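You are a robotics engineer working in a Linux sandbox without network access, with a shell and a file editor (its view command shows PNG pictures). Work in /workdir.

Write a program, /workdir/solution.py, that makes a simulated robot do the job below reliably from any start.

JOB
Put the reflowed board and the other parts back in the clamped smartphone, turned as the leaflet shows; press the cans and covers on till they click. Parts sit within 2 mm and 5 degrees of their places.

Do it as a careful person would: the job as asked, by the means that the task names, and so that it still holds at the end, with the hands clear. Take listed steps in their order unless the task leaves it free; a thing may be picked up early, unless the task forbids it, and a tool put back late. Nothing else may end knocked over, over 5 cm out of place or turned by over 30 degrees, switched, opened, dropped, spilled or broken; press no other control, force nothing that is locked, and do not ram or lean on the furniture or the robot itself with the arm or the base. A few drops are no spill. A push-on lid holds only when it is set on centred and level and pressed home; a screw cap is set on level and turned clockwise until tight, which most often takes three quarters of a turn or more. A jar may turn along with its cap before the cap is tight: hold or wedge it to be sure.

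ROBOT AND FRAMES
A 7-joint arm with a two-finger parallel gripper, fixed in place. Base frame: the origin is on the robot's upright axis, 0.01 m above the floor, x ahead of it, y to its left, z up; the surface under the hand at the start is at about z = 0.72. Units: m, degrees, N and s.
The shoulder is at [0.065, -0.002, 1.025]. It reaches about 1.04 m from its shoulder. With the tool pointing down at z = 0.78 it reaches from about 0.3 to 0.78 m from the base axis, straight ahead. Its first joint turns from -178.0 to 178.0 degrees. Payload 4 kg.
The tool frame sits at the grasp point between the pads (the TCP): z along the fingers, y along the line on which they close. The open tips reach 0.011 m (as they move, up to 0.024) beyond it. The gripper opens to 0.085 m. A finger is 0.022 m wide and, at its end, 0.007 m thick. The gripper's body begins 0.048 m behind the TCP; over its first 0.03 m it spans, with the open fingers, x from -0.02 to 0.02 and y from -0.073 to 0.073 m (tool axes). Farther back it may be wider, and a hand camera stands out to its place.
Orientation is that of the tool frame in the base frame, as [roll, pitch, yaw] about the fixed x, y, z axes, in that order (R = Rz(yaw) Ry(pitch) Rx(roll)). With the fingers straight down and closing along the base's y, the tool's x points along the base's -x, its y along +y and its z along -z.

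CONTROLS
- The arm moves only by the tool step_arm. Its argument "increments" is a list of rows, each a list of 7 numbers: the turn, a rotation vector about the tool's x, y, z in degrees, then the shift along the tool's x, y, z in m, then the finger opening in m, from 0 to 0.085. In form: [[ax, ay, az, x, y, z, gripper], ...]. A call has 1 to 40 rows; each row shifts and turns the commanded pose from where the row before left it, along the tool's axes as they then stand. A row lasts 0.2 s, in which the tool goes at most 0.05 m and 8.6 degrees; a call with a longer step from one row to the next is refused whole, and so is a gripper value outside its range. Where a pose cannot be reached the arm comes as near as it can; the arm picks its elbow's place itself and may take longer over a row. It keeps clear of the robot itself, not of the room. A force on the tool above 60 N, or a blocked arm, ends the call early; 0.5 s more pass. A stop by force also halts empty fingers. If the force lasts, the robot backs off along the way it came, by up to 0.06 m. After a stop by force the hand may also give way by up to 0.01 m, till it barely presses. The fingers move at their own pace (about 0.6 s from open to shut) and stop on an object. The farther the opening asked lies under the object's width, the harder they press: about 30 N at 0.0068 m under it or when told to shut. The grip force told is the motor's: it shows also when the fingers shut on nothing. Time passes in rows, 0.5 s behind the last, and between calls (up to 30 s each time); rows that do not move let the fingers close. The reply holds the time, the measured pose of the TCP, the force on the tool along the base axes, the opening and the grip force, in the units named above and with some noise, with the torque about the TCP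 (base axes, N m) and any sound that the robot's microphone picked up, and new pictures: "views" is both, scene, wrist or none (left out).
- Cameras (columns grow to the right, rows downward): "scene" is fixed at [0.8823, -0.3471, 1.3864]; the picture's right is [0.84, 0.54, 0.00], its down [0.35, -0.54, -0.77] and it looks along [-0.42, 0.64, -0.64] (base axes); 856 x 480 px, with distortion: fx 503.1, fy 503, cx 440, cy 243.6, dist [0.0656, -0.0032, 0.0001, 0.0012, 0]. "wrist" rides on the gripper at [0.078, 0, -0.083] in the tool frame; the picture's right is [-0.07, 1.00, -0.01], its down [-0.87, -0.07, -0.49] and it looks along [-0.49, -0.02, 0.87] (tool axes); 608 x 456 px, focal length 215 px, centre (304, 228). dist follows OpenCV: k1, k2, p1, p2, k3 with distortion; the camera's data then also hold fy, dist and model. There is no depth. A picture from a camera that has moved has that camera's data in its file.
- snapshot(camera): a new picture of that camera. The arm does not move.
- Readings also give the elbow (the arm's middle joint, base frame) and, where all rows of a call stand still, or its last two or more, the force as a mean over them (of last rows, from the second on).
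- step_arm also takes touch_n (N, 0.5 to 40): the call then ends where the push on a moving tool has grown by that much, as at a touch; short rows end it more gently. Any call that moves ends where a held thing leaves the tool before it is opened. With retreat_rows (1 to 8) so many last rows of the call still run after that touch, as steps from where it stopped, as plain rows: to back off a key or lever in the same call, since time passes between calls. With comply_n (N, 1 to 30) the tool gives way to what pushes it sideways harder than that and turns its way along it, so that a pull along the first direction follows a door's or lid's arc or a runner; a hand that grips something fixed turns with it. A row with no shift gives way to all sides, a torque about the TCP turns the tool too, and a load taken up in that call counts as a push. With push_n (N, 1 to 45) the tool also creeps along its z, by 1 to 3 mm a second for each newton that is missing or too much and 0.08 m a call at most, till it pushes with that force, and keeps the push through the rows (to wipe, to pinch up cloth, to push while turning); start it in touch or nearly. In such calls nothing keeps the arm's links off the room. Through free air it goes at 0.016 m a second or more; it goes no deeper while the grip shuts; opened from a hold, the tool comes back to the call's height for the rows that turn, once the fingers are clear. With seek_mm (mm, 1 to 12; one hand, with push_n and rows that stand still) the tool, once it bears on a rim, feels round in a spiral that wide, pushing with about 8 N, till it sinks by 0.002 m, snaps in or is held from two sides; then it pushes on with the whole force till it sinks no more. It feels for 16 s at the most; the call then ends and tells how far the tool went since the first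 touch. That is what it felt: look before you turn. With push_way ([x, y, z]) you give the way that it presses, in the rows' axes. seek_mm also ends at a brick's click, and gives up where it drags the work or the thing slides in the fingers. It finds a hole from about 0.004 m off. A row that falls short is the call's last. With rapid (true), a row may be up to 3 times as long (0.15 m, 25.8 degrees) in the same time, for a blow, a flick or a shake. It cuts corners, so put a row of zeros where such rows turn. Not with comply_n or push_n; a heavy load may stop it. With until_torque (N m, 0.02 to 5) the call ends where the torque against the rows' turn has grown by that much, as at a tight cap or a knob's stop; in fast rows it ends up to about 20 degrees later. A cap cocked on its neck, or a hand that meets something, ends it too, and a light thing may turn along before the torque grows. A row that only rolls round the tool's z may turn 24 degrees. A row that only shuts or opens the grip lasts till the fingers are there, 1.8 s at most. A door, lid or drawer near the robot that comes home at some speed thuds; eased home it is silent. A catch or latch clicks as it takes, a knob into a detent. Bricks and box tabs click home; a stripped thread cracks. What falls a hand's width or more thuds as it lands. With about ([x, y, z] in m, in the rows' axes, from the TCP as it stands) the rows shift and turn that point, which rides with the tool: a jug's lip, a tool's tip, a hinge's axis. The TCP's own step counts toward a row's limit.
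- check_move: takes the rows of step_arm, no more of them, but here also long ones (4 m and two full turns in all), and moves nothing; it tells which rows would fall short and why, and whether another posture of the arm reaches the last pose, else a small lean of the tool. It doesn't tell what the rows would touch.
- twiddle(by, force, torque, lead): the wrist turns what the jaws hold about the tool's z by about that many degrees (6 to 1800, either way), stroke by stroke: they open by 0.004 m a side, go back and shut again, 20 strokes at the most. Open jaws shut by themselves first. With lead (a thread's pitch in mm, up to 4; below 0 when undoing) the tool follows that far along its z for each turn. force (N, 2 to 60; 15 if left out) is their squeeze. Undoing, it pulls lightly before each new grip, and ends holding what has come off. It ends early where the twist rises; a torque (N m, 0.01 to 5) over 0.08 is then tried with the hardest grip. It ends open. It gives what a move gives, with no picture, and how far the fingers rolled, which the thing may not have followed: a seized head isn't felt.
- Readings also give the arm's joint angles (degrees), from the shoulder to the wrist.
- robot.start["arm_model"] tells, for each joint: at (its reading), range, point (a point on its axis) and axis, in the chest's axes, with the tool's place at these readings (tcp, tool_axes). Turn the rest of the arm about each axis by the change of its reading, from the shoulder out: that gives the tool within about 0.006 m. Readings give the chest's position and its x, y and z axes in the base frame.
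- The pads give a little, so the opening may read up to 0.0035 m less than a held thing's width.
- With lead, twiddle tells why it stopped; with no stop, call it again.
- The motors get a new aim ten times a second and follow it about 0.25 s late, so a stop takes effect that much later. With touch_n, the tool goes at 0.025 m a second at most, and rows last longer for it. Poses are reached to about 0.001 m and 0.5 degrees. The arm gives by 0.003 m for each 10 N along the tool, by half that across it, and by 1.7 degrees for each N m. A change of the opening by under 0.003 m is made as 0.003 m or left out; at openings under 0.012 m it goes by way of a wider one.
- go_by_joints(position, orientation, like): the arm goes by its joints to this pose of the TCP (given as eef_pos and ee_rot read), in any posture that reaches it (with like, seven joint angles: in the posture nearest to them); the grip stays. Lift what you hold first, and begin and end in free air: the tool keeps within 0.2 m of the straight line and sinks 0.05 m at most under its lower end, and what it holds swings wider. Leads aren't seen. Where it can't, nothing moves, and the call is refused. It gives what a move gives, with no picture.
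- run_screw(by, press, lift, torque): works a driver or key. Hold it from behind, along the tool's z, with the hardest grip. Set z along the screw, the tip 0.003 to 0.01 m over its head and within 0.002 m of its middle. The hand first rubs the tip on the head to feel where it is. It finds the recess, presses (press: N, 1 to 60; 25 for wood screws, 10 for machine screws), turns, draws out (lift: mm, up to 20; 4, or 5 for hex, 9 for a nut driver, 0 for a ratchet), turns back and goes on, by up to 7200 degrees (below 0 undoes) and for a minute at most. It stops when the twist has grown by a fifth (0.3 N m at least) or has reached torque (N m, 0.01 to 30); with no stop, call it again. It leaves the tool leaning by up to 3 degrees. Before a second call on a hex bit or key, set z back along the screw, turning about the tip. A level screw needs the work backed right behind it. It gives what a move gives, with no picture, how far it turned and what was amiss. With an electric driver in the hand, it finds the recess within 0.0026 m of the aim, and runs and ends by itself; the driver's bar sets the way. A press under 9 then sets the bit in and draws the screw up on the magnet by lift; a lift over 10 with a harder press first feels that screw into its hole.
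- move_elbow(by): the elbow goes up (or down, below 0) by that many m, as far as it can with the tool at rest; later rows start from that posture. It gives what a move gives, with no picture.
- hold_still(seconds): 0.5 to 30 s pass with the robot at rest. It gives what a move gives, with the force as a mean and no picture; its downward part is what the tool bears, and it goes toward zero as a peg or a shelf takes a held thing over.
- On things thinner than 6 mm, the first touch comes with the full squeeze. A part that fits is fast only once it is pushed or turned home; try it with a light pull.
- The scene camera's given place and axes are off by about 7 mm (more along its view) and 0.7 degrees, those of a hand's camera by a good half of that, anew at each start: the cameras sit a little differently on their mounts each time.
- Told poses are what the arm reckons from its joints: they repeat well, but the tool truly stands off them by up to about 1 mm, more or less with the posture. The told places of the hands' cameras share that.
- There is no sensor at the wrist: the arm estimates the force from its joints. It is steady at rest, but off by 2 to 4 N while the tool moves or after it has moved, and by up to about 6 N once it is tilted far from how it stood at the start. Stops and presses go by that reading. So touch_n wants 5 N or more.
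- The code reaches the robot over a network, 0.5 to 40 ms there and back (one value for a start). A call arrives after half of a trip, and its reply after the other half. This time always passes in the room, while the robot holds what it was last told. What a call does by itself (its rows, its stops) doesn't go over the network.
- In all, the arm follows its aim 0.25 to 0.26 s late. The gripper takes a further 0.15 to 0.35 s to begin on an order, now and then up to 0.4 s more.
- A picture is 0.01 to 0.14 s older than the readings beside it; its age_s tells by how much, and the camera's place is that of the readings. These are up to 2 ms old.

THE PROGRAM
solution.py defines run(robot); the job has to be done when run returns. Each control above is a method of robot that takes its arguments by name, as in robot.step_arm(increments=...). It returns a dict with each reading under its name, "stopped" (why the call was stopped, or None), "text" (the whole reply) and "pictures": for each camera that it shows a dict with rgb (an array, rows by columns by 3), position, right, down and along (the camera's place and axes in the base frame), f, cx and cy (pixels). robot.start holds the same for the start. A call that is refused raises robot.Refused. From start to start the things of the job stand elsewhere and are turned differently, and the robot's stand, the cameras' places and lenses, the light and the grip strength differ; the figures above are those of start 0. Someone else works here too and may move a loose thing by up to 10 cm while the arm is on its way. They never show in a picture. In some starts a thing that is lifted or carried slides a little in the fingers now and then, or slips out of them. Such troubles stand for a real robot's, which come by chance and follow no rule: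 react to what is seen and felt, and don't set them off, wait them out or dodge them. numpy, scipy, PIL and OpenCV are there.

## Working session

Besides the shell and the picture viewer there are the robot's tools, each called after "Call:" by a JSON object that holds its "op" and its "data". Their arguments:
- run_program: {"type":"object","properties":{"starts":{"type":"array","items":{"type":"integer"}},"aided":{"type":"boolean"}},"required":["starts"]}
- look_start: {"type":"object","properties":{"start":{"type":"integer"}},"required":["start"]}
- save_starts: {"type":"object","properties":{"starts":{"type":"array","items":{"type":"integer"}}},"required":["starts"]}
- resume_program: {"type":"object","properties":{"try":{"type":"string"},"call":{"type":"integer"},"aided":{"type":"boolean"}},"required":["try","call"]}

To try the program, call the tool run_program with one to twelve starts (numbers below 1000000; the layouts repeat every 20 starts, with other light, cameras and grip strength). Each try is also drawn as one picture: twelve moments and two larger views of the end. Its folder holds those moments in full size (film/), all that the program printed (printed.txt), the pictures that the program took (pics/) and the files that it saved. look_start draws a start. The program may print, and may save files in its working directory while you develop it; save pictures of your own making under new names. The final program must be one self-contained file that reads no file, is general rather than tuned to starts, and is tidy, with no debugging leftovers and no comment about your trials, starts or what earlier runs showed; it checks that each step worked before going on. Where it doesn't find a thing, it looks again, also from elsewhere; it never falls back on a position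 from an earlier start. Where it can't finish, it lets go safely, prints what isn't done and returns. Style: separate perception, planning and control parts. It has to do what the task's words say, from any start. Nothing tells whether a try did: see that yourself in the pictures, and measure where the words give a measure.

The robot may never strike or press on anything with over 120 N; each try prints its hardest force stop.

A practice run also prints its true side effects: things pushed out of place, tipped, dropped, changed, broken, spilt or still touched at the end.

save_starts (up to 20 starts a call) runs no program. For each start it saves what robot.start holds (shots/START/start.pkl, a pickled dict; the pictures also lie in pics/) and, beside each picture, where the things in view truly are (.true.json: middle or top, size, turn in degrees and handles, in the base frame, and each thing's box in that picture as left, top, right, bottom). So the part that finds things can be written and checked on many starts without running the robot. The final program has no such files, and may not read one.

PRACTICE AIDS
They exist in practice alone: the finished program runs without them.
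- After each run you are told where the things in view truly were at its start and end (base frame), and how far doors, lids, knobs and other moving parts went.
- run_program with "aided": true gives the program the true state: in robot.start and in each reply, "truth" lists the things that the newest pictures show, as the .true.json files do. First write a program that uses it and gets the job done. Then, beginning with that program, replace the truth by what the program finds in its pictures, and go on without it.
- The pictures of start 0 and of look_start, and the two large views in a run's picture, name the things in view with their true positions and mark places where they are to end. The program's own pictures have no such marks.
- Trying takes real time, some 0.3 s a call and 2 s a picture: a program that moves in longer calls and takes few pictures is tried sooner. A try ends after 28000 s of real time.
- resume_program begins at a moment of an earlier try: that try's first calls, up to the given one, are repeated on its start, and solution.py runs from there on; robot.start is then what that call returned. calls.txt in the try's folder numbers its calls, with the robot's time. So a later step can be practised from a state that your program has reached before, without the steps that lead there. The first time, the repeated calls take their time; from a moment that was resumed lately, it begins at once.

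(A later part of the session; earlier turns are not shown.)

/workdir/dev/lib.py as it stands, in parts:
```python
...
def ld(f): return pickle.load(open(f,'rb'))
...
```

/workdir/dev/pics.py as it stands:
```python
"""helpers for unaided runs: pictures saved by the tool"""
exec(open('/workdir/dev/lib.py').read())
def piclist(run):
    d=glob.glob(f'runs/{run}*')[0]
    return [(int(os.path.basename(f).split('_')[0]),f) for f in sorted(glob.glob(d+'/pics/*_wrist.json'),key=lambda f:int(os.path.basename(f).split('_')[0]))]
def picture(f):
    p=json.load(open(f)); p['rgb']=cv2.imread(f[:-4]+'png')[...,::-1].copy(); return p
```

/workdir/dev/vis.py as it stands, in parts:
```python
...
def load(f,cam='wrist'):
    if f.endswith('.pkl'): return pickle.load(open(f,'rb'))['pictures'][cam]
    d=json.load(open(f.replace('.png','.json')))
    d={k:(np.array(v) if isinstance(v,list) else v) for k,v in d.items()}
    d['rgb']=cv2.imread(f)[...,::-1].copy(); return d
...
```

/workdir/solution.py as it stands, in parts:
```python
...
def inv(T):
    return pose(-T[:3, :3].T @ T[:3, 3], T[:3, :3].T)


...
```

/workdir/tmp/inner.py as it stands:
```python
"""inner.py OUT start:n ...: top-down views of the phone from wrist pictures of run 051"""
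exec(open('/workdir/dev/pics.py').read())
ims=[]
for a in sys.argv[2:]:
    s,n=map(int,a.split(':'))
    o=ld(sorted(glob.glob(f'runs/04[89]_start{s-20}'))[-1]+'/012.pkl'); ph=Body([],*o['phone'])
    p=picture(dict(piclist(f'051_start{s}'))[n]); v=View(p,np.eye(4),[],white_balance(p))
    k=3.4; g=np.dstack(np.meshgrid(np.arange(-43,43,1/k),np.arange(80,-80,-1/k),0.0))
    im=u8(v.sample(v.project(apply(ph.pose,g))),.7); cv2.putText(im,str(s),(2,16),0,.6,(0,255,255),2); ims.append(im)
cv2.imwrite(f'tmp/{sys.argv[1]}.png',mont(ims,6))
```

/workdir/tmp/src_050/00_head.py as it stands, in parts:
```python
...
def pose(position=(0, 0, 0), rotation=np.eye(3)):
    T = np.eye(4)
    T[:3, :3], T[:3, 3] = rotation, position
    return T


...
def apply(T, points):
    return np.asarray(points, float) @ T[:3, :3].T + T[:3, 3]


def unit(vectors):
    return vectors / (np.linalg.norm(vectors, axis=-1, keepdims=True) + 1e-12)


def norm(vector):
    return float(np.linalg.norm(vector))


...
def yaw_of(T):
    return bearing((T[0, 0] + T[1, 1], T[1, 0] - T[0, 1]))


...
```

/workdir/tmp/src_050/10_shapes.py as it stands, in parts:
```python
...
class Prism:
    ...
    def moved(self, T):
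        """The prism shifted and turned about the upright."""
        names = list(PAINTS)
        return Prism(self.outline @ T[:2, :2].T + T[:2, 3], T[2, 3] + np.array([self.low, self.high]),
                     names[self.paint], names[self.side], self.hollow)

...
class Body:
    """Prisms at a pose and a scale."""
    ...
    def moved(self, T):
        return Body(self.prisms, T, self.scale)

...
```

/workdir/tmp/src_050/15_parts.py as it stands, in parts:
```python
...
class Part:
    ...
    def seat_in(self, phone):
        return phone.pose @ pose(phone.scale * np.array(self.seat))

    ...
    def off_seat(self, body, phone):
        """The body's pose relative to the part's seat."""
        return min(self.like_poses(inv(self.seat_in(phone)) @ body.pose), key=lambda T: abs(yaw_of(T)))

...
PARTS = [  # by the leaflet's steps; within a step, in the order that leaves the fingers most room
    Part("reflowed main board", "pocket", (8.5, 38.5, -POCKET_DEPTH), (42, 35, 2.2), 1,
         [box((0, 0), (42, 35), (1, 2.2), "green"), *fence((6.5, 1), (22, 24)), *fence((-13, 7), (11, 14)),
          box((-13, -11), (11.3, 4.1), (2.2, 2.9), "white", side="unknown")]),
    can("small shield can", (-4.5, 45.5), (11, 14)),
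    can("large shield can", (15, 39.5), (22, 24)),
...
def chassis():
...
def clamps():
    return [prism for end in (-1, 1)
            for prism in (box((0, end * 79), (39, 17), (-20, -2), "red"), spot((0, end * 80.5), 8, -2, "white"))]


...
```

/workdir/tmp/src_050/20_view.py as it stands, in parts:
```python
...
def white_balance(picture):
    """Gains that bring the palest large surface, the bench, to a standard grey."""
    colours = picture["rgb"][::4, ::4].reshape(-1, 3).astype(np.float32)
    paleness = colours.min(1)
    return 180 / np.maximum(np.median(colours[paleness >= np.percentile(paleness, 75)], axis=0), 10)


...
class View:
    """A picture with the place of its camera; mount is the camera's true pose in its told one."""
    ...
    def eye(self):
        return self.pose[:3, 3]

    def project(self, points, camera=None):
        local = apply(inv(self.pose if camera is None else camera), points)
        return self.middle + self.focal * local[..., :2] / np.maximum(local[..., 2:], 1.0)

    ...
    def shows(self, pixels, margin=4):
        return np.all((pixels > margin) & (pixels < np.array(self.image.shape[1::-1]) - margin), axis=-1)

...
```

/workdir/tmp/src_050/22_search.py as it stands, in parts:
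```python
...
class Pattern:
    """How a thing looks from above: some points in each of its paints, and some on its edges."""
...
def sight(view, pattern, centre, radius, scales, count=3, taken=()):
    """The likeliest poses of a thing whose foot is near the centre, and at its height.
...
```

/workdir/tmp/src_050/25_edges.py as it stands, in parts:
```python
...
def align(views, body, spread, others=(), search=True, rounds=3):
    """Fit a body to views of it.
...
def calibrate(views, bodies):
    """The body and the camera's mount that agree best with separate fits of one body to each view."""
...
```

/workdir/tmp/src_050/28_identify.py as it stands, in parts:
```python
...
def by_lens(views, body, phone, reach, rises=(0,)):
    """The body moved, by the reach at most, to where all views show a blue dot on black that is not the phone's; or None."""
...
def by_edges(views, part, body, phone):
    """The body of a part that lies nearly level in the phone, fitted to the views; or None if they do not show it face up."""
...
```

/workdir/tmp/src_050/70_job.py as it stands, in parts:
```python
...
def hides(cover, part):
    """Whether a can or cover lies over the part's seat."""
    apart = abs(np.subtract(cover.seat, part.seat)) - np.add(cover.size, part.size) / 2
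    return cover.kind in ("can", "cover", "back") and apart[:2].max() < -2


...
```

View /workdir/tmp/k129.png

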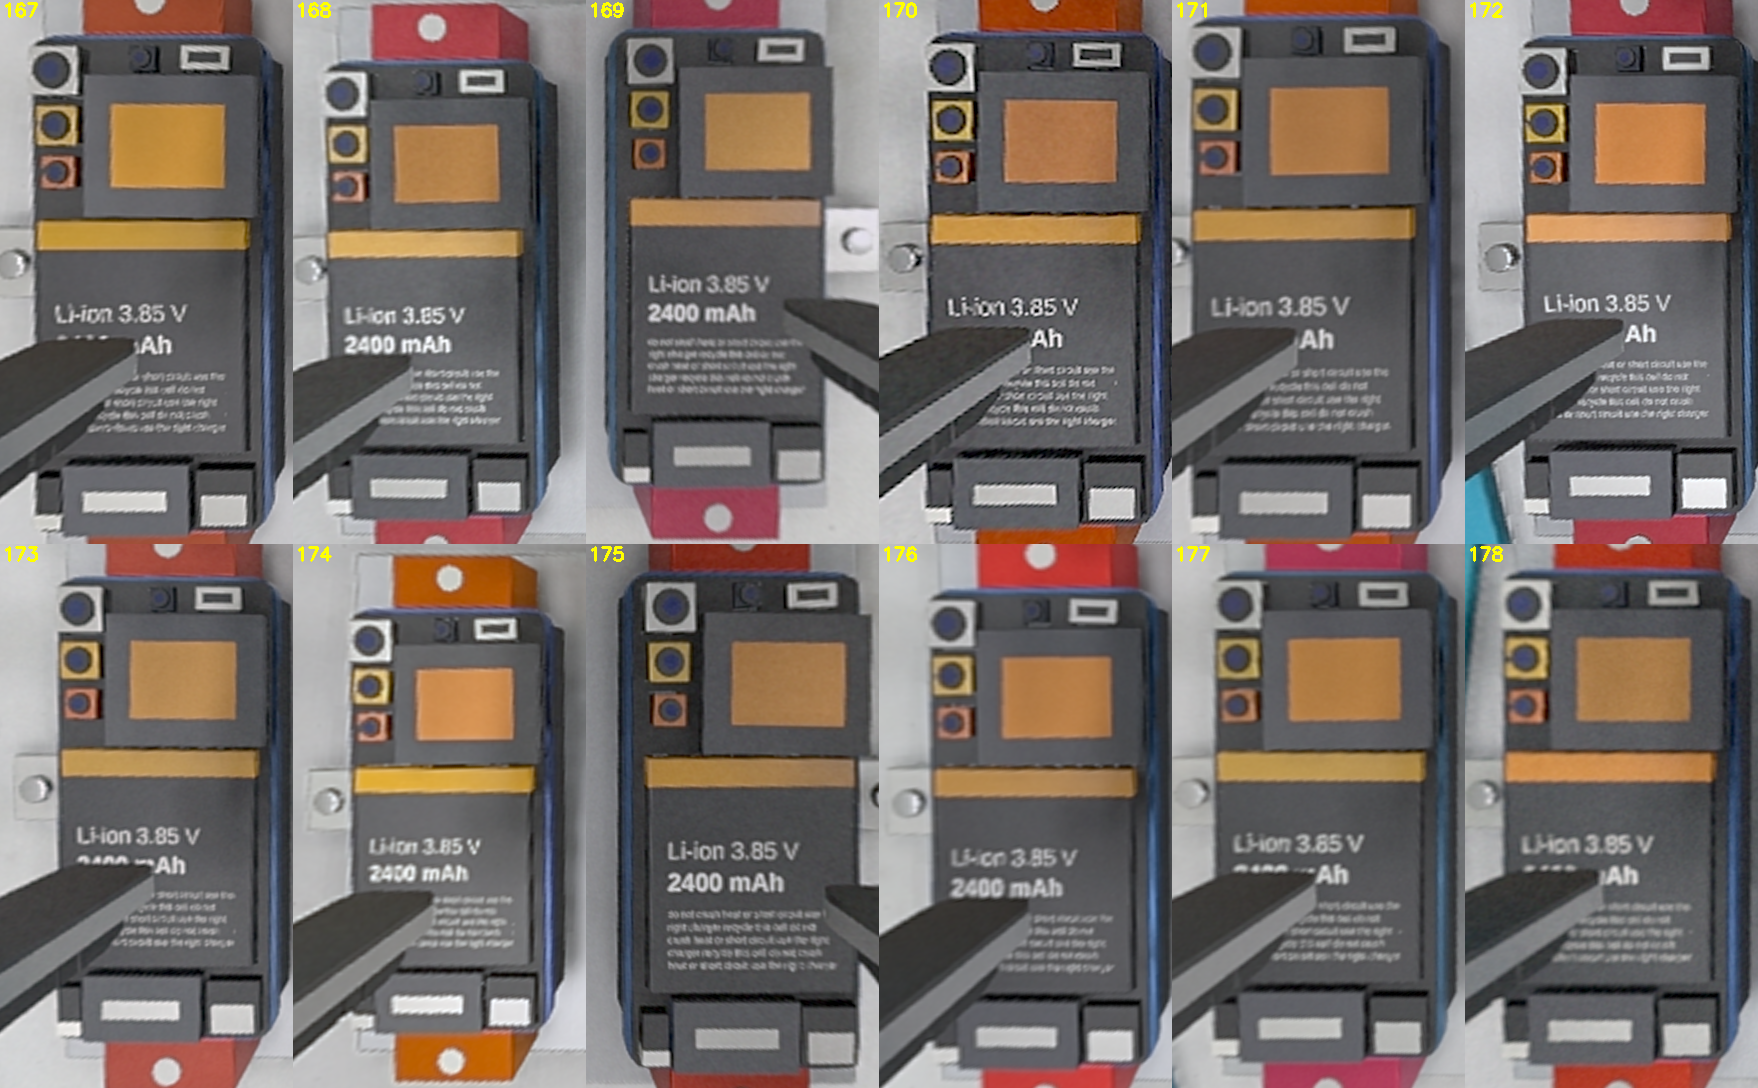

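```bash
cd /workdir && sed -n '652,722p;1128,1430p' solution.py
```

```text
@dataclass
class Fit:
    body: Body
    support: float          # share of the expected edges that the pictures show
    count: int              # number of expected edge points
    quality: float = 0.0    # how likely it is the thing that was looked for


def align(views, body, spread, others=(), search=True, rounds=3):
    """Fit a body to views of it.

    The spread gives the expected errors of its position and of its turn in its own axes, the upright one last.
    """
    order = np.argsort(np.argsort(abs(body.pose[2, :3]).round(), kind="stable"))
    spread = np.reshape(spread, (2, 3))[:, order].ravel()

    def model(values):
        return body.moved(body.pose @ pose(values[:3] * spread[:3], rot(values[3:] * spread[3:])))

    def observe(values, reach):
        """The edges, and how far each moves across itself with each value."""
        edges = [Edges(view, model(values), others, reach) for view in views]
        nudged = [model(values + step) for step in 1e-3 * np.eye(6)]
        return edges, [1e3 * np.column_stack([((e.view.project(b.to_base(e.points)) - e.pixels) * e.across).sum(1)
                                              for b in nudged]) for e in edges]

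    values = np.zeros(6)
    if search:
        size = np.ptp(body.prisms[0].outline, axis=0).max()
        error = spread[:3].max() + size / 2 * np.radians(spread[3:].max())
        reach = np.ceil(min(25, 2 + 2.5 * error * views[0].focal[0] / norm(views[0].eye - body.pose[:3, 3])))
        edges, slopes = observe(values, reach)
        noise, best = np.random.default_rng(0), values[None]
        for width, count in ((1.0, 900), (0.4, 400), (0.2, 300), (0.1, 200)):
            trials = np.vstack([best, best[np.arange(count) % len(best)] + width * noise.normal(size=(count, 6))])
            scores = sum(e.score(trials @ slope.T) for e, slope in zip(edges, slopes))
            best = trials[np.argsort(-scores * np.exp(-0.01 * (trials ** 2).sum(1)), kind="stable")[:10]]
        values = best[0]

    for width in np.geomspace(1.5, 0.8, rounds):
        edges, slopes = observe(values, 3)
        slope = np.vstack(slopes)
        offset, strength = map(np.concatenate, zip(*[e.peaks(width) for e in edges]))
        step = np.zeros(6)
        for tolerance in width * np.array([1, 0.7, 0.5, 0.4, 0.4]):
            weight = 10 * strength ** 2 / (1 + ((offset - slope @ step) / tolerance) ** 2) ** 1.5
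            step = np.linalg.solve(slope.T * weight @ slope + np.eye(6), slope.T @ (weight * offset) - values)
        values = values + step
    found = (abs(offset - slope @ step) < 0.7) & (strength > 0.2)
    return Fit(model(values), found.sum() / max(len(found), 10), len(found))


def calibrate(views, bodies):
    """The body and the camera's mount that agree best with separate fits of one body to each view."""
    marks = np.array(list(itertools.product((-25, 25), (-55, 0, 55), [0])))
    seen = [view.project(body.to_base(marks)) for view, body in zip(views, bodies)]

    def model(values):
        return (Body(bodies[0].prisms, bodies[-1].pose @ pose(values[:3], rot(values[3:6])), 1 + 0.06 * values[6]),
                pose(4 * values[7:10], rot(0.4 * values[10:])))

    def errors(values):
        body, mount = model(values)
        misses = [view.project(body.to_base(marks), view.told @ mount) - pixels for view, pixels in zip(views, seen)]
        return np.r_[np.ravel(misses) / 0.5, values[6:], body.pose[:2, 2] / 0.003]

    return model(least_squares(errors, np.zeros(13), loss="soft_l1").x)


# =============================================================================================

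# =============================================================================================
# Planning: where to look
# =============================================================================================

WORK_AREA = (450.0, 0.0, 760.0), 650.0   # middle and half width of where the arm could reach a phone
FREE_SPACE = (-485, -900), (485, 225)    # in the phone's frame: over the bench and short of the leaflet
HAND_OUTLINE = (100, 25, -90), (100, -25, -90), (0, 75, -60), (0, -75, -60), (-50, 0, -150), (0, 0, -450)
TRAVEL_HEIGHT = 15.0                     # of the fingertips over the phone


def intrusion(phone, tool):
    """How far, and which way, the hand sticks out of the free space."""
    points = apply(inv(phone.pose) @ tool, HAND_OUTLINE)[:, :2]
    beyond = points - np.clip(points, *FREE_SPACE)
    return phone.pose[:3, :2] @ (beyond.max(0, initial=0) + beyond.min(0, initial=0))


def raised(phone, tool, gap=0.0, height=TRAVEL_HEIGHT):
    """The tool's pose moved up or down until the fingertips are that high over the phone."""
    return shift(z=phone.pose[2, 3] + height + tip_length(gap) - tool[2, 3]) @ tool


def stand_under(part, body, mats):
    """A hull of the stand that a part hides. A stand is a little smaller than its part, and square with its mat."""
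    mat = min(mats, key=lambda mat: norm(mat.foot - body.foot), default=body)
    return Body([box((0, 0), 0.8 * np.array(part.size[:2]) + 4, (MAT - STAND, part.hollow), "unknown")],
                levelled(body.pose) @ turn(z=wrap(yaw_of(mat.pose) - yaw_of(body.pose), 90)), body.scale)


class Lookout:
    """Takes the hand's camera round to find the phone and the parts."""

    def __init__(self, arm):
        self.arm = arm
        self.mount, self.gain = np.eye(4), None
        self.phone = None   # grows by the parts that are fitted
        self.places = {}    # the body of each loose part, where it was last seen
        self.first_views = []  # of the phone and the bench, before anything was touched
        self.mats = []
        self.stands = {}    # the stand on which each part was first seen
        self.handled = set()  # the parts that the fingers have been at

    def look(self):
        picture = self.arm.photograph("wrist")
        if self.gain is None:
            self.gain = white_balance(picture)
        return View(picture, self.mount, [fingers(self.arm.tool, self.arm.gap)], self.gain)

    def look_from(self, tool):
        """Look from this pose, or from as near to it as the room and the arm's reach allow."""
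        if self.phone:
            tool = pose(-intrusion(self.phone, tool)) @ tool
        self.arm.swing(self.arm.kinematics.leaned(tool))
        return self.look()

    def look_down(self, point, height, swivel=0.0, ahead=35.0):
        """Look from above with the fingertips that high over a point, and the point that far toward the camera."""
        heading = self.arm.kinematics.outward(point) + swivel
        return self.look_from(hand_down(point + Z * (height + tip_length(0)), heading) @ shift(x=-ahead))

    def look_near(self, point, height=10.0, ahead=35.0):
        """Look down on a place of the bench, with the fingers out of the way."""
        self.arm.grip(85)
        return self.look_down(np.append(point[:2], self.phone.pose[2, 3]), height, 0, ahead)

    def spot_phone(self, pattern):
        """Roughly where the phone is: by the fixed camera, or else by the hand's from several places."""
        picture = self.arm.robot.start["pictures"]["scene"]
        for azimuth in (0, 35, -35, 70, -70, None):
            found = sight(View(picture, gain=white_balance(picture)), pattern, *WORK_AREA, (0.95, 1.05), 1)[0]
            if found.score > 0.17:
                return found.pose
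            if azimuth is not None:
                self.look_down(rot(Z * azimuth) @ (550, 0, WORK_AREA[0][2]), 200)
                picture = self.arm.reply["pictures"]["wrist"]
        raise Trouble("the phone is nowhere to be seen")

    def measure_phone(self):
        """Find the phone's pose and size, and with them how the camera truly sits on the hand."""
        pattern = Pattern(chassis() + clamps(), 1)
        phone, views, bodies = Body(chassis(), self.spot_phone(pattern)), [], []
        for height, swivel, ahead in ((140, 0, 35), (90, 70, 75), (30, 140, 20), (20, 80, 0), (25, 0, 60), (20, -80, 80),
                                      (25, -140, 30), (100, -90, -10)):
            view = self.look_down(phone.pose[:3, 3], height, swivel, ahead)
            fits = []
            for scale in (phone.scale,) if len(views) > 2 else phone.scale * np.arange(0.88, 1.13, 0.04):
                T = sight(view, pattern, phone.pose[:3, 3], 45, [scale], 1)[0].pose
                fits.append(align([view], Body(phone.prisms, T, scale), (1.5, 1.5, 3, 0.5, 0.5, 1.5)))
            fit = align([view], max(fits, key=lambda fit: fit.support).body, (2, 2, 4, 1, 1, 1), search=False)
            if fit.support > 0.5:
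                views.append(view)
                bodies.append(fit.body)
                phone, self.mount = calibrate(views, bodies)
        if len(views) < 5:
            raise Trouble("the phone could not be measured")

        spot = phone.to_base((8.5, 34, -POCKET_DEPTH))
        T = hand_down(spot + Z * tip_length(14), yaw_of(phone.pose) + 90)
        self.arm.grip(14)
        self.arm.swing(shift(z=40) @ T)
        self.arm.line(shift(z=25) @ T)
        if not self.arm.creep(shift(z=-35) @ T):
            raise Trouble("the phone could not be felt")
        error = Z * (self.arm.tool[2, 3] - T[2, 3])
        self.arm.line(shift(z=40) @ T)
        self.mount = pose(error @ views[0].told[:3, :3]) @ self.mount
        self.phone, self.first_views = phone.moved(pose(error) @ phone.pose), views
        for view in views:
            view.pose = view.told @ self.mount

    def look_round(self):
        """Look over the bench on both sides of the phone."""
        stations = (-150, 50), (-280, 50), (-280, -120), (-150, -120), (180, -130), (330, -140), (340, 20), (180, 40)
        return [self.look_near(apply(self.phone.pose, (x, y, 0)), 65, 25) for x, y in stations]

    def survey(self):
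        """Note where the mats and the parts seem to be."""
        views = self.look_round()
        self.first_views += views
        self.mats, self.places = find_mats(views, self.phone), identify(views, self.phone)
        self.stands = {part: stand_under(part, body, self.mats) for part, body in self.places.items() if part.kind != "back"}

    def follow_mats(self, just_seen=None):
        """See whether a mat has been moved, and move along what was seen on it before."""
        mats = find_mats(self.look_round(), self.phone)
        for index, old in enumerate(self.mats):
            mat = min(mats, key=lambda mat: norm(mat.foot - old.foot), default=old)
            move = pose(mat.foot, rot(Z * wrap(yaw_of(mat.pose) - yaw_of(old.pose), 90))) @ pose(-old.foot)
            if 1.5 < np.linalg.norm(apply(move, old.points) - old.points, axis=1).max() < 200:
                self.mats[index] = mat
                for bodies in self.places, self.stands:
                    bodies.update({part: body.moved(move @ body.pose) for part, body in bodies.items()
                                   if np.isfinite(overlap(body.foot[None], [old])) and body is not self.places.get(just_seen)})

    def on_stand(self, part, body=None):
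        """Whether the part lies on its own stand, which it overhangs."""
        body = body or self.places[part]
        return (tilt_of(body.pose) < 10 and abs(body.foot[2] - part.height_on(STAND, self.phone)) < 3
                and norm(body.foot - self.stands.get(part, body).foot) < 10)

    def free_stand(self, part):
        """The largest stand on which no other part lies."""
        return max((stand for other, stand in self.stands.items() if other is part or other not in self.places),
                   key=lambda stand: np.ptp(stand.prisms[0].outline, axis=0).min(), default=None)

    @property
    def ground(self):
        """The phone, its fixture, the bench and the mats."""
        bench = box((0, 0), (1000, 600), (BENCH - 20, BENCH), "unknown")
        return [self.phone, replace(self.phone, prisms=fixture()), replace(self.phone, prisms=[bench]), *self.mats]

    def other_parts(self, part):
        return [body for other, body in self.places.items() if other is not part]

    def obstacles(self, part):
        """What is known to stand round a part."""
        stands = [stand for other, stand in self.stands.items() if other is not part or not self.on_stand(part)]
        return self.ground + stands + self.other_parts(part)

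    def rested(self, part, body):
        """The body set level and onto its support, of which pictures tell little; or None if nothing is there to bear it."""
        supports = self.ground, *([other] for other in (*self.stands.values(), *self.other_parts(part)))
        outline = np.insert((body.points + unit(body.points - body.foot))[:, :2], 2, body.points[:, 2].min(), 1)
        propped = part.kind == "back" or overlap(outline, itertools.chain(*supports)) > 1
        if lean_of(body.pose) < (1.4 if body.upright else 2.2) * part.blur + 8 * (not propped):
            body = body.moved(levelled(body.pose))
        elif not propped:
            return None
        points = np.array([body.points[body.points[:, 2].argmin()], body.foot])
        gap = min(np.concatenate([from_above(support, points)[0] for support in supports]) - points[0, 2], key=abs)
        if part.kind == "back" or self.on_stand(part, body):
            return body
        return body.moved(shift(z=gap) @ body.pose) if abs(gap) < 4 else None

    def recognise(self, part, guess):
        """Look closely at a guessed place; return the part's fit if it is there."""
        view = self.look_near(guess.foot, max(8, part.pattern.radius - 45), min(70, 90 - 0.7 * part.pattern.radius))
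        fit = best_fit(part, sight(view, part.pattern, guess.foot, 15, [guess.scale], 2), guess.scale)
        return fit

    def credible(self, part, fit):
        """Whether a fit rests on something, and is not merely to what has been there all along."""
        body = fit.body
        if self.rested(part, body) is None:
            return False
        on_any_stand = abs(body.foot[2] - part.height_on(STAND, self.phone)) < 3
        at_home = norm((body.foot - self.stands.get(part, body).foot)[:2]) < part.pattern.radius
        if on_any_stand or at_home or norm(part.off_seat(body, self.phone)[:2, 3]) < 4:
            return True
        for view in sorted(self.first_views, key=lambda view: norm(view.eye - body.foot))[:3]:
            earlier = align([view], body, (0.5, 0.5, 0.5, 0.3, 0.3, 1), search=False)
            if earlier.count > 20 and earlier.support > 0.65 * fit.support and resemblance(view, earlier.body)[0] > 0.25:
                return False
        return True

    def search_on_black(self, part, station, views):
        """The fit of a dark part on the phone: by its lens, or else on its side against the pale floor of its pocket."""
        seat, scale = part.seat_in(self.phone), self.phone.scale
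        guess = Body(part.prisms, pose((*station[:2], part.height_on(0, self.phone)), seat[:3, :3]), scale)
        body = by_lens(views, guess, self.phone, 80, (-2, 0, 2))
        if body and self.rested(part, body):
            return Fit(body, support=0.0, count=0, quality=0.7)
        lies = [seat @ turn(z=90 * quarter) @ shift(y=1) @ part.patterns[-1].lie for quarter in range(4)]
        sightings = [Sighting(0.5, T, views[1]) for T in lies if norm(T[:2, 3] - station[:2]) < 25]
        return best_fit(part, sightings, scale, views[:1], self.ground[:2])

    def search(self, part, station, thorough):
        """Look at a place from two sides; return the part's fit if it seems to lie on anything near there."""
        height, scale = max(10, 1.5 * (part.pattern.radius - 25)), self.phone.scale
        views = [self.look_near(station, height, ahead) for ahead in (15, 70)]
        best = self.search_on_black(part, station, views) if part.dark else None
        for patterns in (part.patterns, part.leanings) if thorough else [[part.pattern]]:
            sightings = scan(views[1], part, patterns, self.phone, (BENCH, MAT, STAND, 1), self.other_parts(part))
            for sighting in sightings:
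                foot = Body(part.prisms[:1], sighting.pose, scale).foot
                buried = any(norm((foot - stand.foot)[:2]) < 4 and foot[2] < stand.foot[2] - 4 for stand in self.stands.values())
                sighting.score *= (not buried) / (1 + (norm((foot - station)[:2]) / (80 + height)) ** 2)
            sightings.sort(key=lambda sighting: -sighting.score)
            borne = (sighting for sighting in sightings if self.rested(part, Body(part.prisms, sighting.pose, scale)))
            credible = functools.partial(self.credible, part)
            best = better(best, best_fit(part, itertools.islice(borne, 24), scale, views[:1], self.ground[:2], credible))
            if best and best.quality > 0.55:
                break
        return best

    def find(self, part, undisturbed):
        """Look for a part where it was last known to be, and then ever farther from there until a fit convinces."""
        origin = self.places.get(part, self.phone).foot
        best = undisturbed and part in self.places and self.recognise(part, self.places[part])
        grid = [apply(self.phone.pose, (x, y, 0)) for x in range(-385, 386, 110) for y in (-160, -50, 60)]
        for count, station in enumerate([origin] + sorted(grid, key=lambda point: norm(point - origin))):
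            if best and (not count or best.quality > (0.3 if norm((best.body.foot - origin)[:2]) < 15 else 0.6 - 0.01 * count)):
                break
            if count == 1:
                self.follow_mats()
            fit = self.search(part, station, norm(station - origin) < 150)
            if fit and norm((fit.body.foot - station)[:2]) > 25:
                fit.quality *= 0.8   # it was seen from afar
                fit = better(fit, self.search(part, fit.body.foot, True))
            best = better(best, fit)
        if not best:
            raise Hopeless("it is nowhere to be seen")
        body = best.body
        if abs(body.pose[2, 2]) < 0.5 and body.pose[:3, 2] @ self.places.get(part, body).pose[:3, 2] < -0.5:
            middle = body.to_base(Z * part.size[2] / 2)   # on its side it looks alike both ways, so it faces as it was laid
            body = body.moved(pose(middle) @ turn(z=180) @ pose(-middle) @ body.pose)
        self.places[part] = self.rested(part, body) or body
        return self.places[part]

    def measure(self, part, body, tool):
        """A loose part's pose from two looks, the second of them from this pose of the tool."""
        views = [self.look_from(pose(-60 * tool[:3, 0] * (1, 1, 0)) @ tool), self.look_from(tool)]
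        tilt, yaw = 2.5 if part.kind == "back" or tilt_of(body.pose) > 5 else 0.3, part.blur / 2
        body = align(views[:1], body, (0.8, 0.8, 1, tilt, tilt, yaw)).body
        fit = align(views, body, (0.4, 0.4, 2, tilt, tilt, yaw / 2))
        error = fit.body.pose[2, 3] - part.height_on(STAND, self.phone)
        if abs(error) < 2.5 and tilt < 1:   # a stand is level, and its height is better known than seen
            T = levelled(shift(z=-0.8 * error) @ fit.body.pose)
            fit = align(views[:1], body.moved(T), (0.5, 0.5, 0, 0, 0, yaw / 2), search=False)
        if fit.support < 0.42 and not (part.dark and by_lens(views, fit.body, self.phone, 2.5)):
            raise Trouble("it is no longer where it was")
        self.places[part] = fit.body
        if self.on_stand(part) and part not in self.handled and part.kind != "back":
            self.stands[part] = stand_under(part, fit.body, self.mats)
        self.handled.add(part)
        return fit.body

    def measure_held(self, part, held):
        """Look at the part in the fingers and the phone below; return the part's pose in the tool's frame."""
        view, tool = self.look(), self.arm.tool
        spread = np.abs(np.array([(0.3, 0.25, 2.0), (0.4, 0.6, 2.0 if part.kind == "tray" else 0.5)]) @ held[:3, :3]).ravel()
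        fit = align([view], Body(part.prisms, tool @ held, self.phone.scale), spread, [self.phone])
        self.refit_phone([view], fit.body)
        return inv(tool) @ fit.body.pose if fit.support > 0.5 else held

    def refit_phone(self, views, other):
        """The arm's own errors differ with its posture, so the phone is measured anew beside each part."""
        fit = align(views, self.phone, (0.3, 0.3, 0, 0, 0, 0.1), [other], search=False)
        if fit.support > 0.5 and fit.count > 100:
            self.phone = fit.body

    def inspect(self, part):
        """Look at a part that lies on its seat; return its pose relative to the seat."""
        T = raised(self.phone, hand_down(part.seat_in(self.phone)[:3, 3], bearing(self.arm.aim[:3, 0])))
        views = [self.look_from(T), self.look_from(T @ shift(x=-60))]
        body = self.places[part]
        self.refit_phone(views, body)
        body = by_lens(views, body, self.phone, 5) if part.dark else by_edges(views, part, body, self.phone)
        if body is None:
            raise Trouble("it is not to be seen face up on its seat")
        offset = part.off_seat(body, self.phone)
        self.places[part] = body.moved(part.seat_in(self.phone) @ offset)
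        return offset

    def note_fitted(self, part):
        """From now on the part belongs to the phone."""
        local = inv(self.phone.pose) @ self.places.pop(part).pose
        local = pose((*local[:2, 3] / self.phone.scale, part.seat[2]), rot(Z * yaw_of(local)))
        self.phone = replace(self.phone, prisms=self.phone.prisms + [prism.moved(local) for prism in part.prisms])


# =============================================================================================
```

```bash
cd /workdir && cat $(ls runs/051_start176/pics/*_wrist.json | sed -n 5p); echo; cat dev/replay.py | head -40
```

```text
{"position": [0.5162, 0.3932, 0.8945], "right": [0.9038, 0.4276, 0.0153], "down": [0.3698, -0.7987, 0.4747], "along": [0.2152, -0.4235, -0.88], "f": 219.7, "cx": 304.0, "cy": 228.0, "age_s": 0.034}
"""replay.py TAG K: replays first searches of aided runs (half K of them) -> tmp/replay_TAG_K.pkl"""
exec(open('/workdir/dev/state.py').read())
if os.path.exists(f'tmp/var_{sys.argv[1]}.py'): exec(open(f'tmp/var_{sys.argv[1]}.py').read())
out=[]
runs=sorted(glob.glob('runs/03[3-9]_*')+glob.glob('runs/04[0136-9]_*')+glob.glob('runs/05*'))
for d in runs[int(sys.argv[2])::2]:
    if not os.path.exists(d+'/log.txt'): continue
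    todo=[]; name=None; cnt=collections.Counter()
    for l in open(d+'/log.txt'):
        w=l.split()
        if len(w)<2: continue
        if w[1]=='=====': name=' '.join(w[2:-1])
        elif w[1]=='search' and name:
            if cnt[name]<8 and name in BYNAME and BYNAME[name].patterns[1:]: todo.append((BYNAME[name],int(w[0].split('/')[1])))
            cnt[name]+=1; name=None
    if not todo: continue
    L,_=state(d[5:],'main board'); done=0
    for part,n in todo:
        for p in PARTS[done:PARTS.index(part)]: L.places[p]=Body(p.prisms,p.seat_in(L.phone),L.phone.scale); L.note_fitted(p); done+=1
        TRIED.clear(); b=at(L,n,part); t=TR.get(part.name)
        if not t: continue
        out.append(dict(run=d,n=n,name=part.name,true=t,best=b and (b.quality,b.body.pose,off_truth(part,b.body)),
                        fits=[(f.info,f.quality,f.body.pose,f.body.scale,off_truth(part,f.body)) for q,f in TRIED if q>0]))
pickle.dump(out,open(f'tmp/replay_{sys.argv[1]}_{sys.argv[2]}.pkl','wb'))
```

```bash
cd /workdir && export OMP_NUM_THREADS=1 && cat > tmp/meas.py <<'EOF'
"""meas.py RUN...: each part's offset from its seat in the last pair of pictures that shows it"""
exec(open('/workdir/dev/pics.py').read())
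pat=Pattern(chassis()+clamps(),1)
for run in sys.argv[1:]:
    s=int(run.split('start')[1]); L=piclist(run)
    ref=[d for d in sorted(glob.glob('runs/04[89]_start*')) if int(d.split('start')[1])%20==s%20][-1]
    phone=Body(chassis(),*ld(ref+'/012.pkl')['phone']); views=[]; bodies=[]; mount=np.eye(4); gain=white_balance(picture(L[1][1]))
    for n,f in L[1:9]:
        v=View(picture(f),mount,[],gain); v.blockers=[]
        fits=[align([v],Body(phone.prisms,sight(v,pat,phone.pose[:3,3],45,[k],1)[0].pose,k),(1.5,1.5,3,.5,.5,1.5)) for k in ((phone.scale,) if len(views)>2 else phone.scale*np.arange(.88,1.13,.04))]
        fit=align([v],max(fits,key=lambda f:f.support).body,(2,2,4,1,1,1),search=False)
        if fit.support>.5: views.append(v); bodies.append(fit.body); phone,mount=calibrate(views,bodies)
    info=[]
    for n,f in L[9:]:
        j=json.load(open(f)); e=apply(inv(phone.pose),1000*np.array(j['position'])); t=e+unit((inv(phone.pose)[:3,:3]@j['along'])*(1,1,0))*78; info.append((n,f,e,t))
    pairs=[(a,b) for a,b in zip(info,info[1:]) if b[0]-a[0]<4 and abs(norm(a[2]-b[2])-60)<1.5 and abs(a[3][0])<48 and abs(a[3][1])<85]
    pairs=[(a,b) for a,b in pairs if norm(a[3][:2]-a[2][:2])>1 and (b[2]-a[2])[:2]@(a[3]-a[2])[:2]>0]
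    out=[]; full=phone
    for part in PARTS:
        if part.kind=='tray': continue
        end=len(pairs) if part.kind=='back' else len(pairs)-3 if any(hides(c,part) for c in PARTS[13:15] if c is not part) else len(pairs)-1
        body=Body(part.prisms,part.seat_in(phone),phone.scale); got=None
        for a,b in pairs[:end][::-1]:
            vs=[View(picture(x[1]),mount,[],gain) for x in (a,b)]
            if part.kind=='back' or (norm((a[3]-np.array(part.seat))[:2])<45 and all(v.shows(v.project(body.foot)) for v in vs)):
                ph=align(vs,full,(.3,.3,0,0,0,.1),[body],search=False).body if part.kind!='back' else full
                got=by_lens(vs,body,ph,5) if part.dark else by_edges(vs,part,body,ph); break
        if got is None: out.append((part.name,np.nan,np.nan,a[0])); continue
        o=part.off_seat(got,ph); out.append((part.name,norm(o[:2,3]),abs(yaw_of(o))*(part.symmetry<9),a[0]))
        full=replace(full,prisms=full.prisms+[q.moved(pose(part.seat)) for q in part.prisms])
    ok=[o for o in out if np.isfinite(o[1])]; d=max(ok,key=lambda o:o[1]); y=max(ok,key=lambda o:o[2])
    print(s,len(views),len(pairs),'measured',len(ok),f'max {d[1]:.2f} mm ({d[0]}) max {y[2]:.1f} deg ({y[0]})','missing',[(o[0],o[3]) for o in out if o not in ok],flush=True)
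EOF
(python tmp/meas.py 051_start1{67,68,69,70,71,72} > tmp/m_a.txt 2>&1 & python tmp/meas.py 051_start1{73,74,75,76,77,78} > tmp/m_b.txt 2>&1; wait); cat tmp/m_a.txt tmp/m_b.txt
```

```text
167 8 16 measured 15 max 0.73 mm (wide camera) max 1.0 deg (earpiece) missing [('reflowed main board', 453)]
168 8 16 measured 13 max 1.02 mm (wide camera) max 1.6 deg (audio jack) missing [('reflowed main board', 446), ('small shield can', 446), ('large shield can', 446)]
169 8 17 measured 14 max 0.88 mm (port board) max 1.4 deg (earpiece) missing [('reflowed main board', 449), ('large shield can', 449)]
170 8 16 measured 15 max 1.01 mm (large shield can) max 1.6 deg (macro camera) missing [('reflowed main board', 538)]
171 8 16 measured 14 max 0.93 mm (wide camera) max 1.4 deg (wide camera) missing [('reflowed main board', 454), ('large shield can', 454)]
172 8 16 measured 14 max 1.03 mm (wide camera) max 2.5 deg (audio jack) missing [('reflowed main board', 450), ('large shield can', 450)]
173 8 16 measured 14 max 1.08 mm (wide camera) max 0.8 deg (port board) missing [('reflowed main board', 450), ('large shield can', 450)]
174 8 16 measured 16 max 0.97 mm (small shield can) max 2.1 deg (earpiece) missing []
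175 8 16 measured 14 max 0.92 mm (wide camera) max 1.2 deg (earpiece) missing [('reflowed main board', 456), ('large shield can', 456)]
176 8 17 measured 14 max 0.88 mm (small shield can) max 1.7 deg (audio jack) missing [('reflowed main board', 627), ('large shield can', 627)]
177 8 17 measured 15 max 1.07 mm (wide camera) max 2.0 deg (macro camera) missing [('reflowed main board', 481)]
178 8 17 measured 14 max 0.98 mm (wide camera) max 1.3 deg (earpiece) missing [('reflowed main board', 450), ('large shield can', 450)]
```

```bash
cd /workdir && export OMP_NUM_THREADS=1 && sed -e "s/    for part in PARTS:/    for part in PARTS[:3]:/" -e "s/        end=len(pairs) if.*/        end=(1 if part is PARTS[0] else 3)+(s==177)/" tmp/meas.py > tmp/meas2.py && (python tmp/meas2.py 051_start1{67,68,69,70,71,72} > tmp/m_a.txt 2>&1 & python tmp/meas2.py 051_start1{73,74,75,76,77,78} > tmp/m_b.txt 2>&1; wait); cat tmp/m_a.txt tmp/m_b.txt; python tmp/inner.py k130 167:901 168:944 169:977 170:1025 171:905 172:905 173:895 174:891 175:922 176:1154 177:1034 178:908; cmp solution.py tmp/solution_051.py && echo unchanged; cat runs/051_*/printed.txt | sort | uniq -c; grep -nE "truth|open\(|DBG|pickle|imwrite" solution.py
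```

```text
167 8 16 measured 3 max 0.55 mm (large shield can) max 0.5 deg (small shield can) missing []
168 8 16 measured 3 max 0.55 mm (small shield can) max 0.8 deg (large shield can) missing []
169 8 17 measured 3 max 0.53 mm (reflowed main board) max 0.3 deg (large shield can) missing []
170 8 16 measured 3 max 0.50 mm (large shield can) max 0.9 deg (small shield can) missing []
171 8 16 measured 3 max 0.28 mm (large shield can) max 0.7 deg (small shield can) missing []
172 8 16 measured 3 max 0.30 mm (large shield can) max 0.7 deg (reflowed main board) missing []
173 8 16 measured 3 max 0.46 mm (small shield can) max 0.6 deg (reflowed main board) missing []
174 8 16 measured 3 max 0.49 mm (large shield can) max 0.8 deg (small shield can) missing []
175 8 16 measured 3 max 0.33 mm (small shield can) max 0.7 deg (small shield can) missing []
176 8 17 measured 3 max 0.81 mm (large shield can) max 0.7 deg (large shield can) missing []
177 8 17 measured 3 max 0.60 mm (large shield can) max 0.2 deg (small shield can) missing []
178 8 17 measured 3 max 0.31 mm (large shield can) max 0.6 deg (small shield can) missing []
unchanged
```

View /workdir/tmp/k130.png

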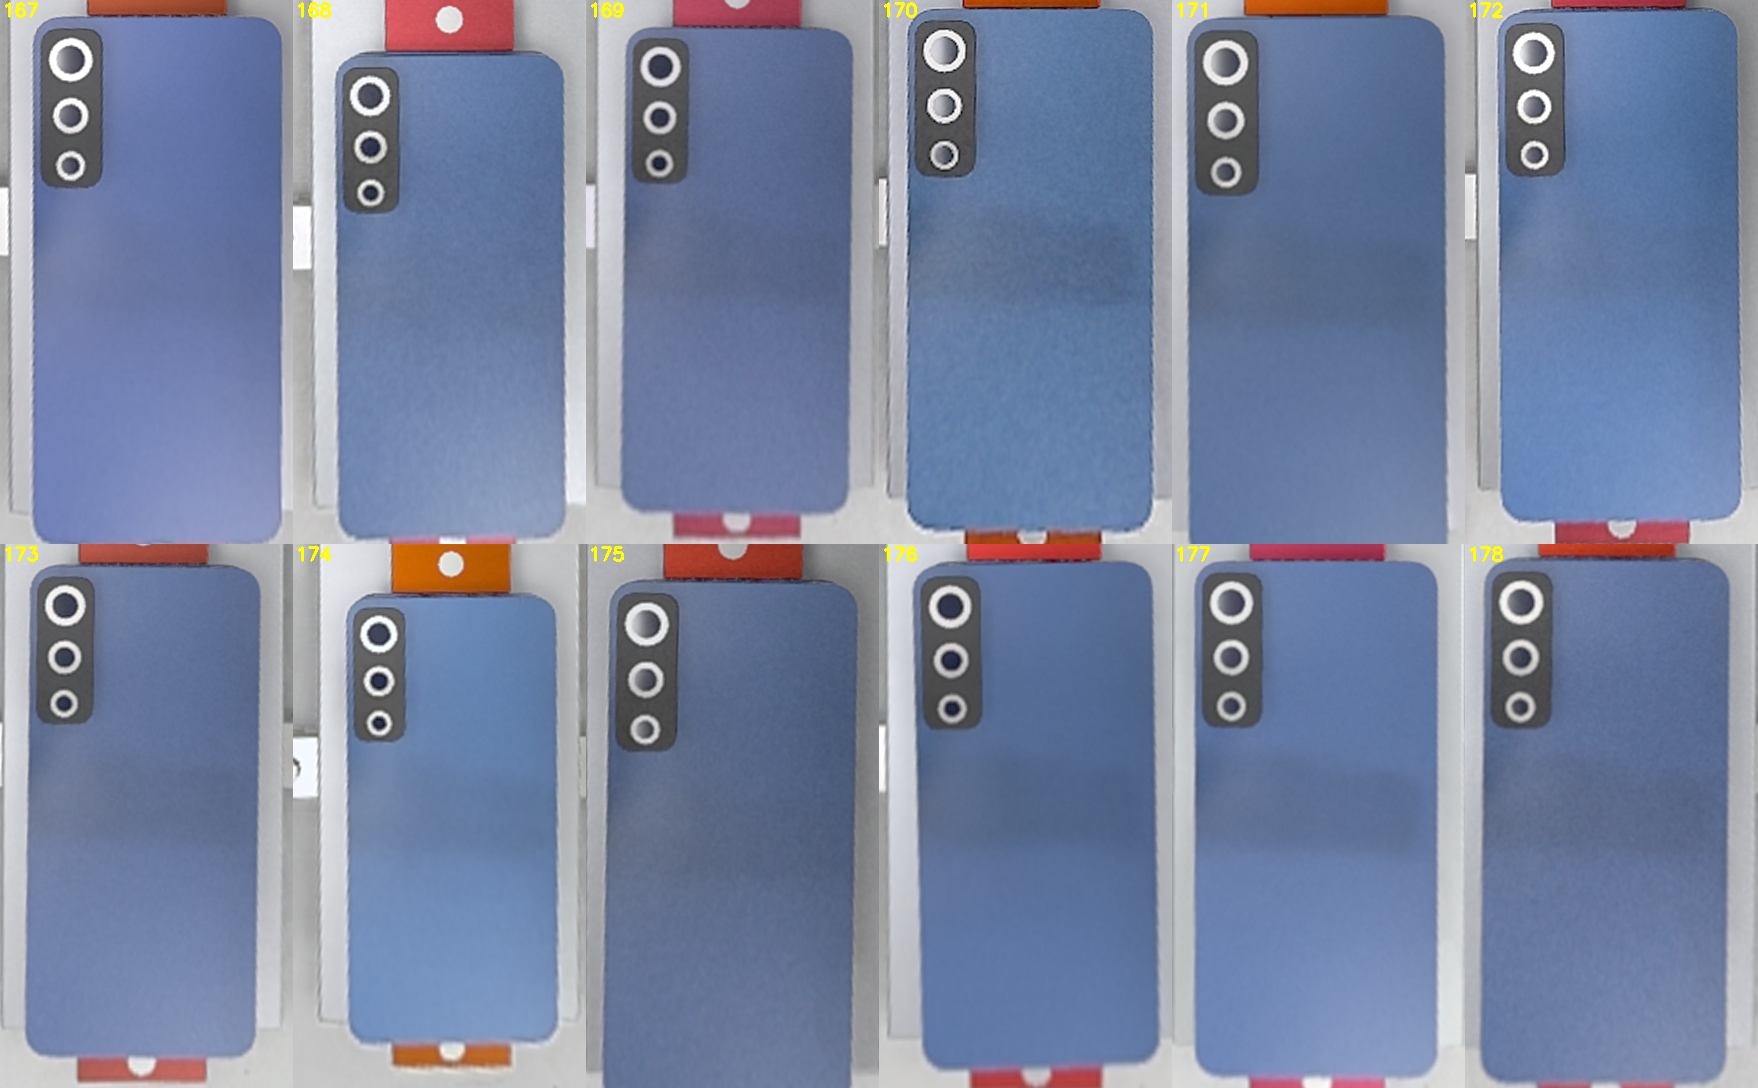

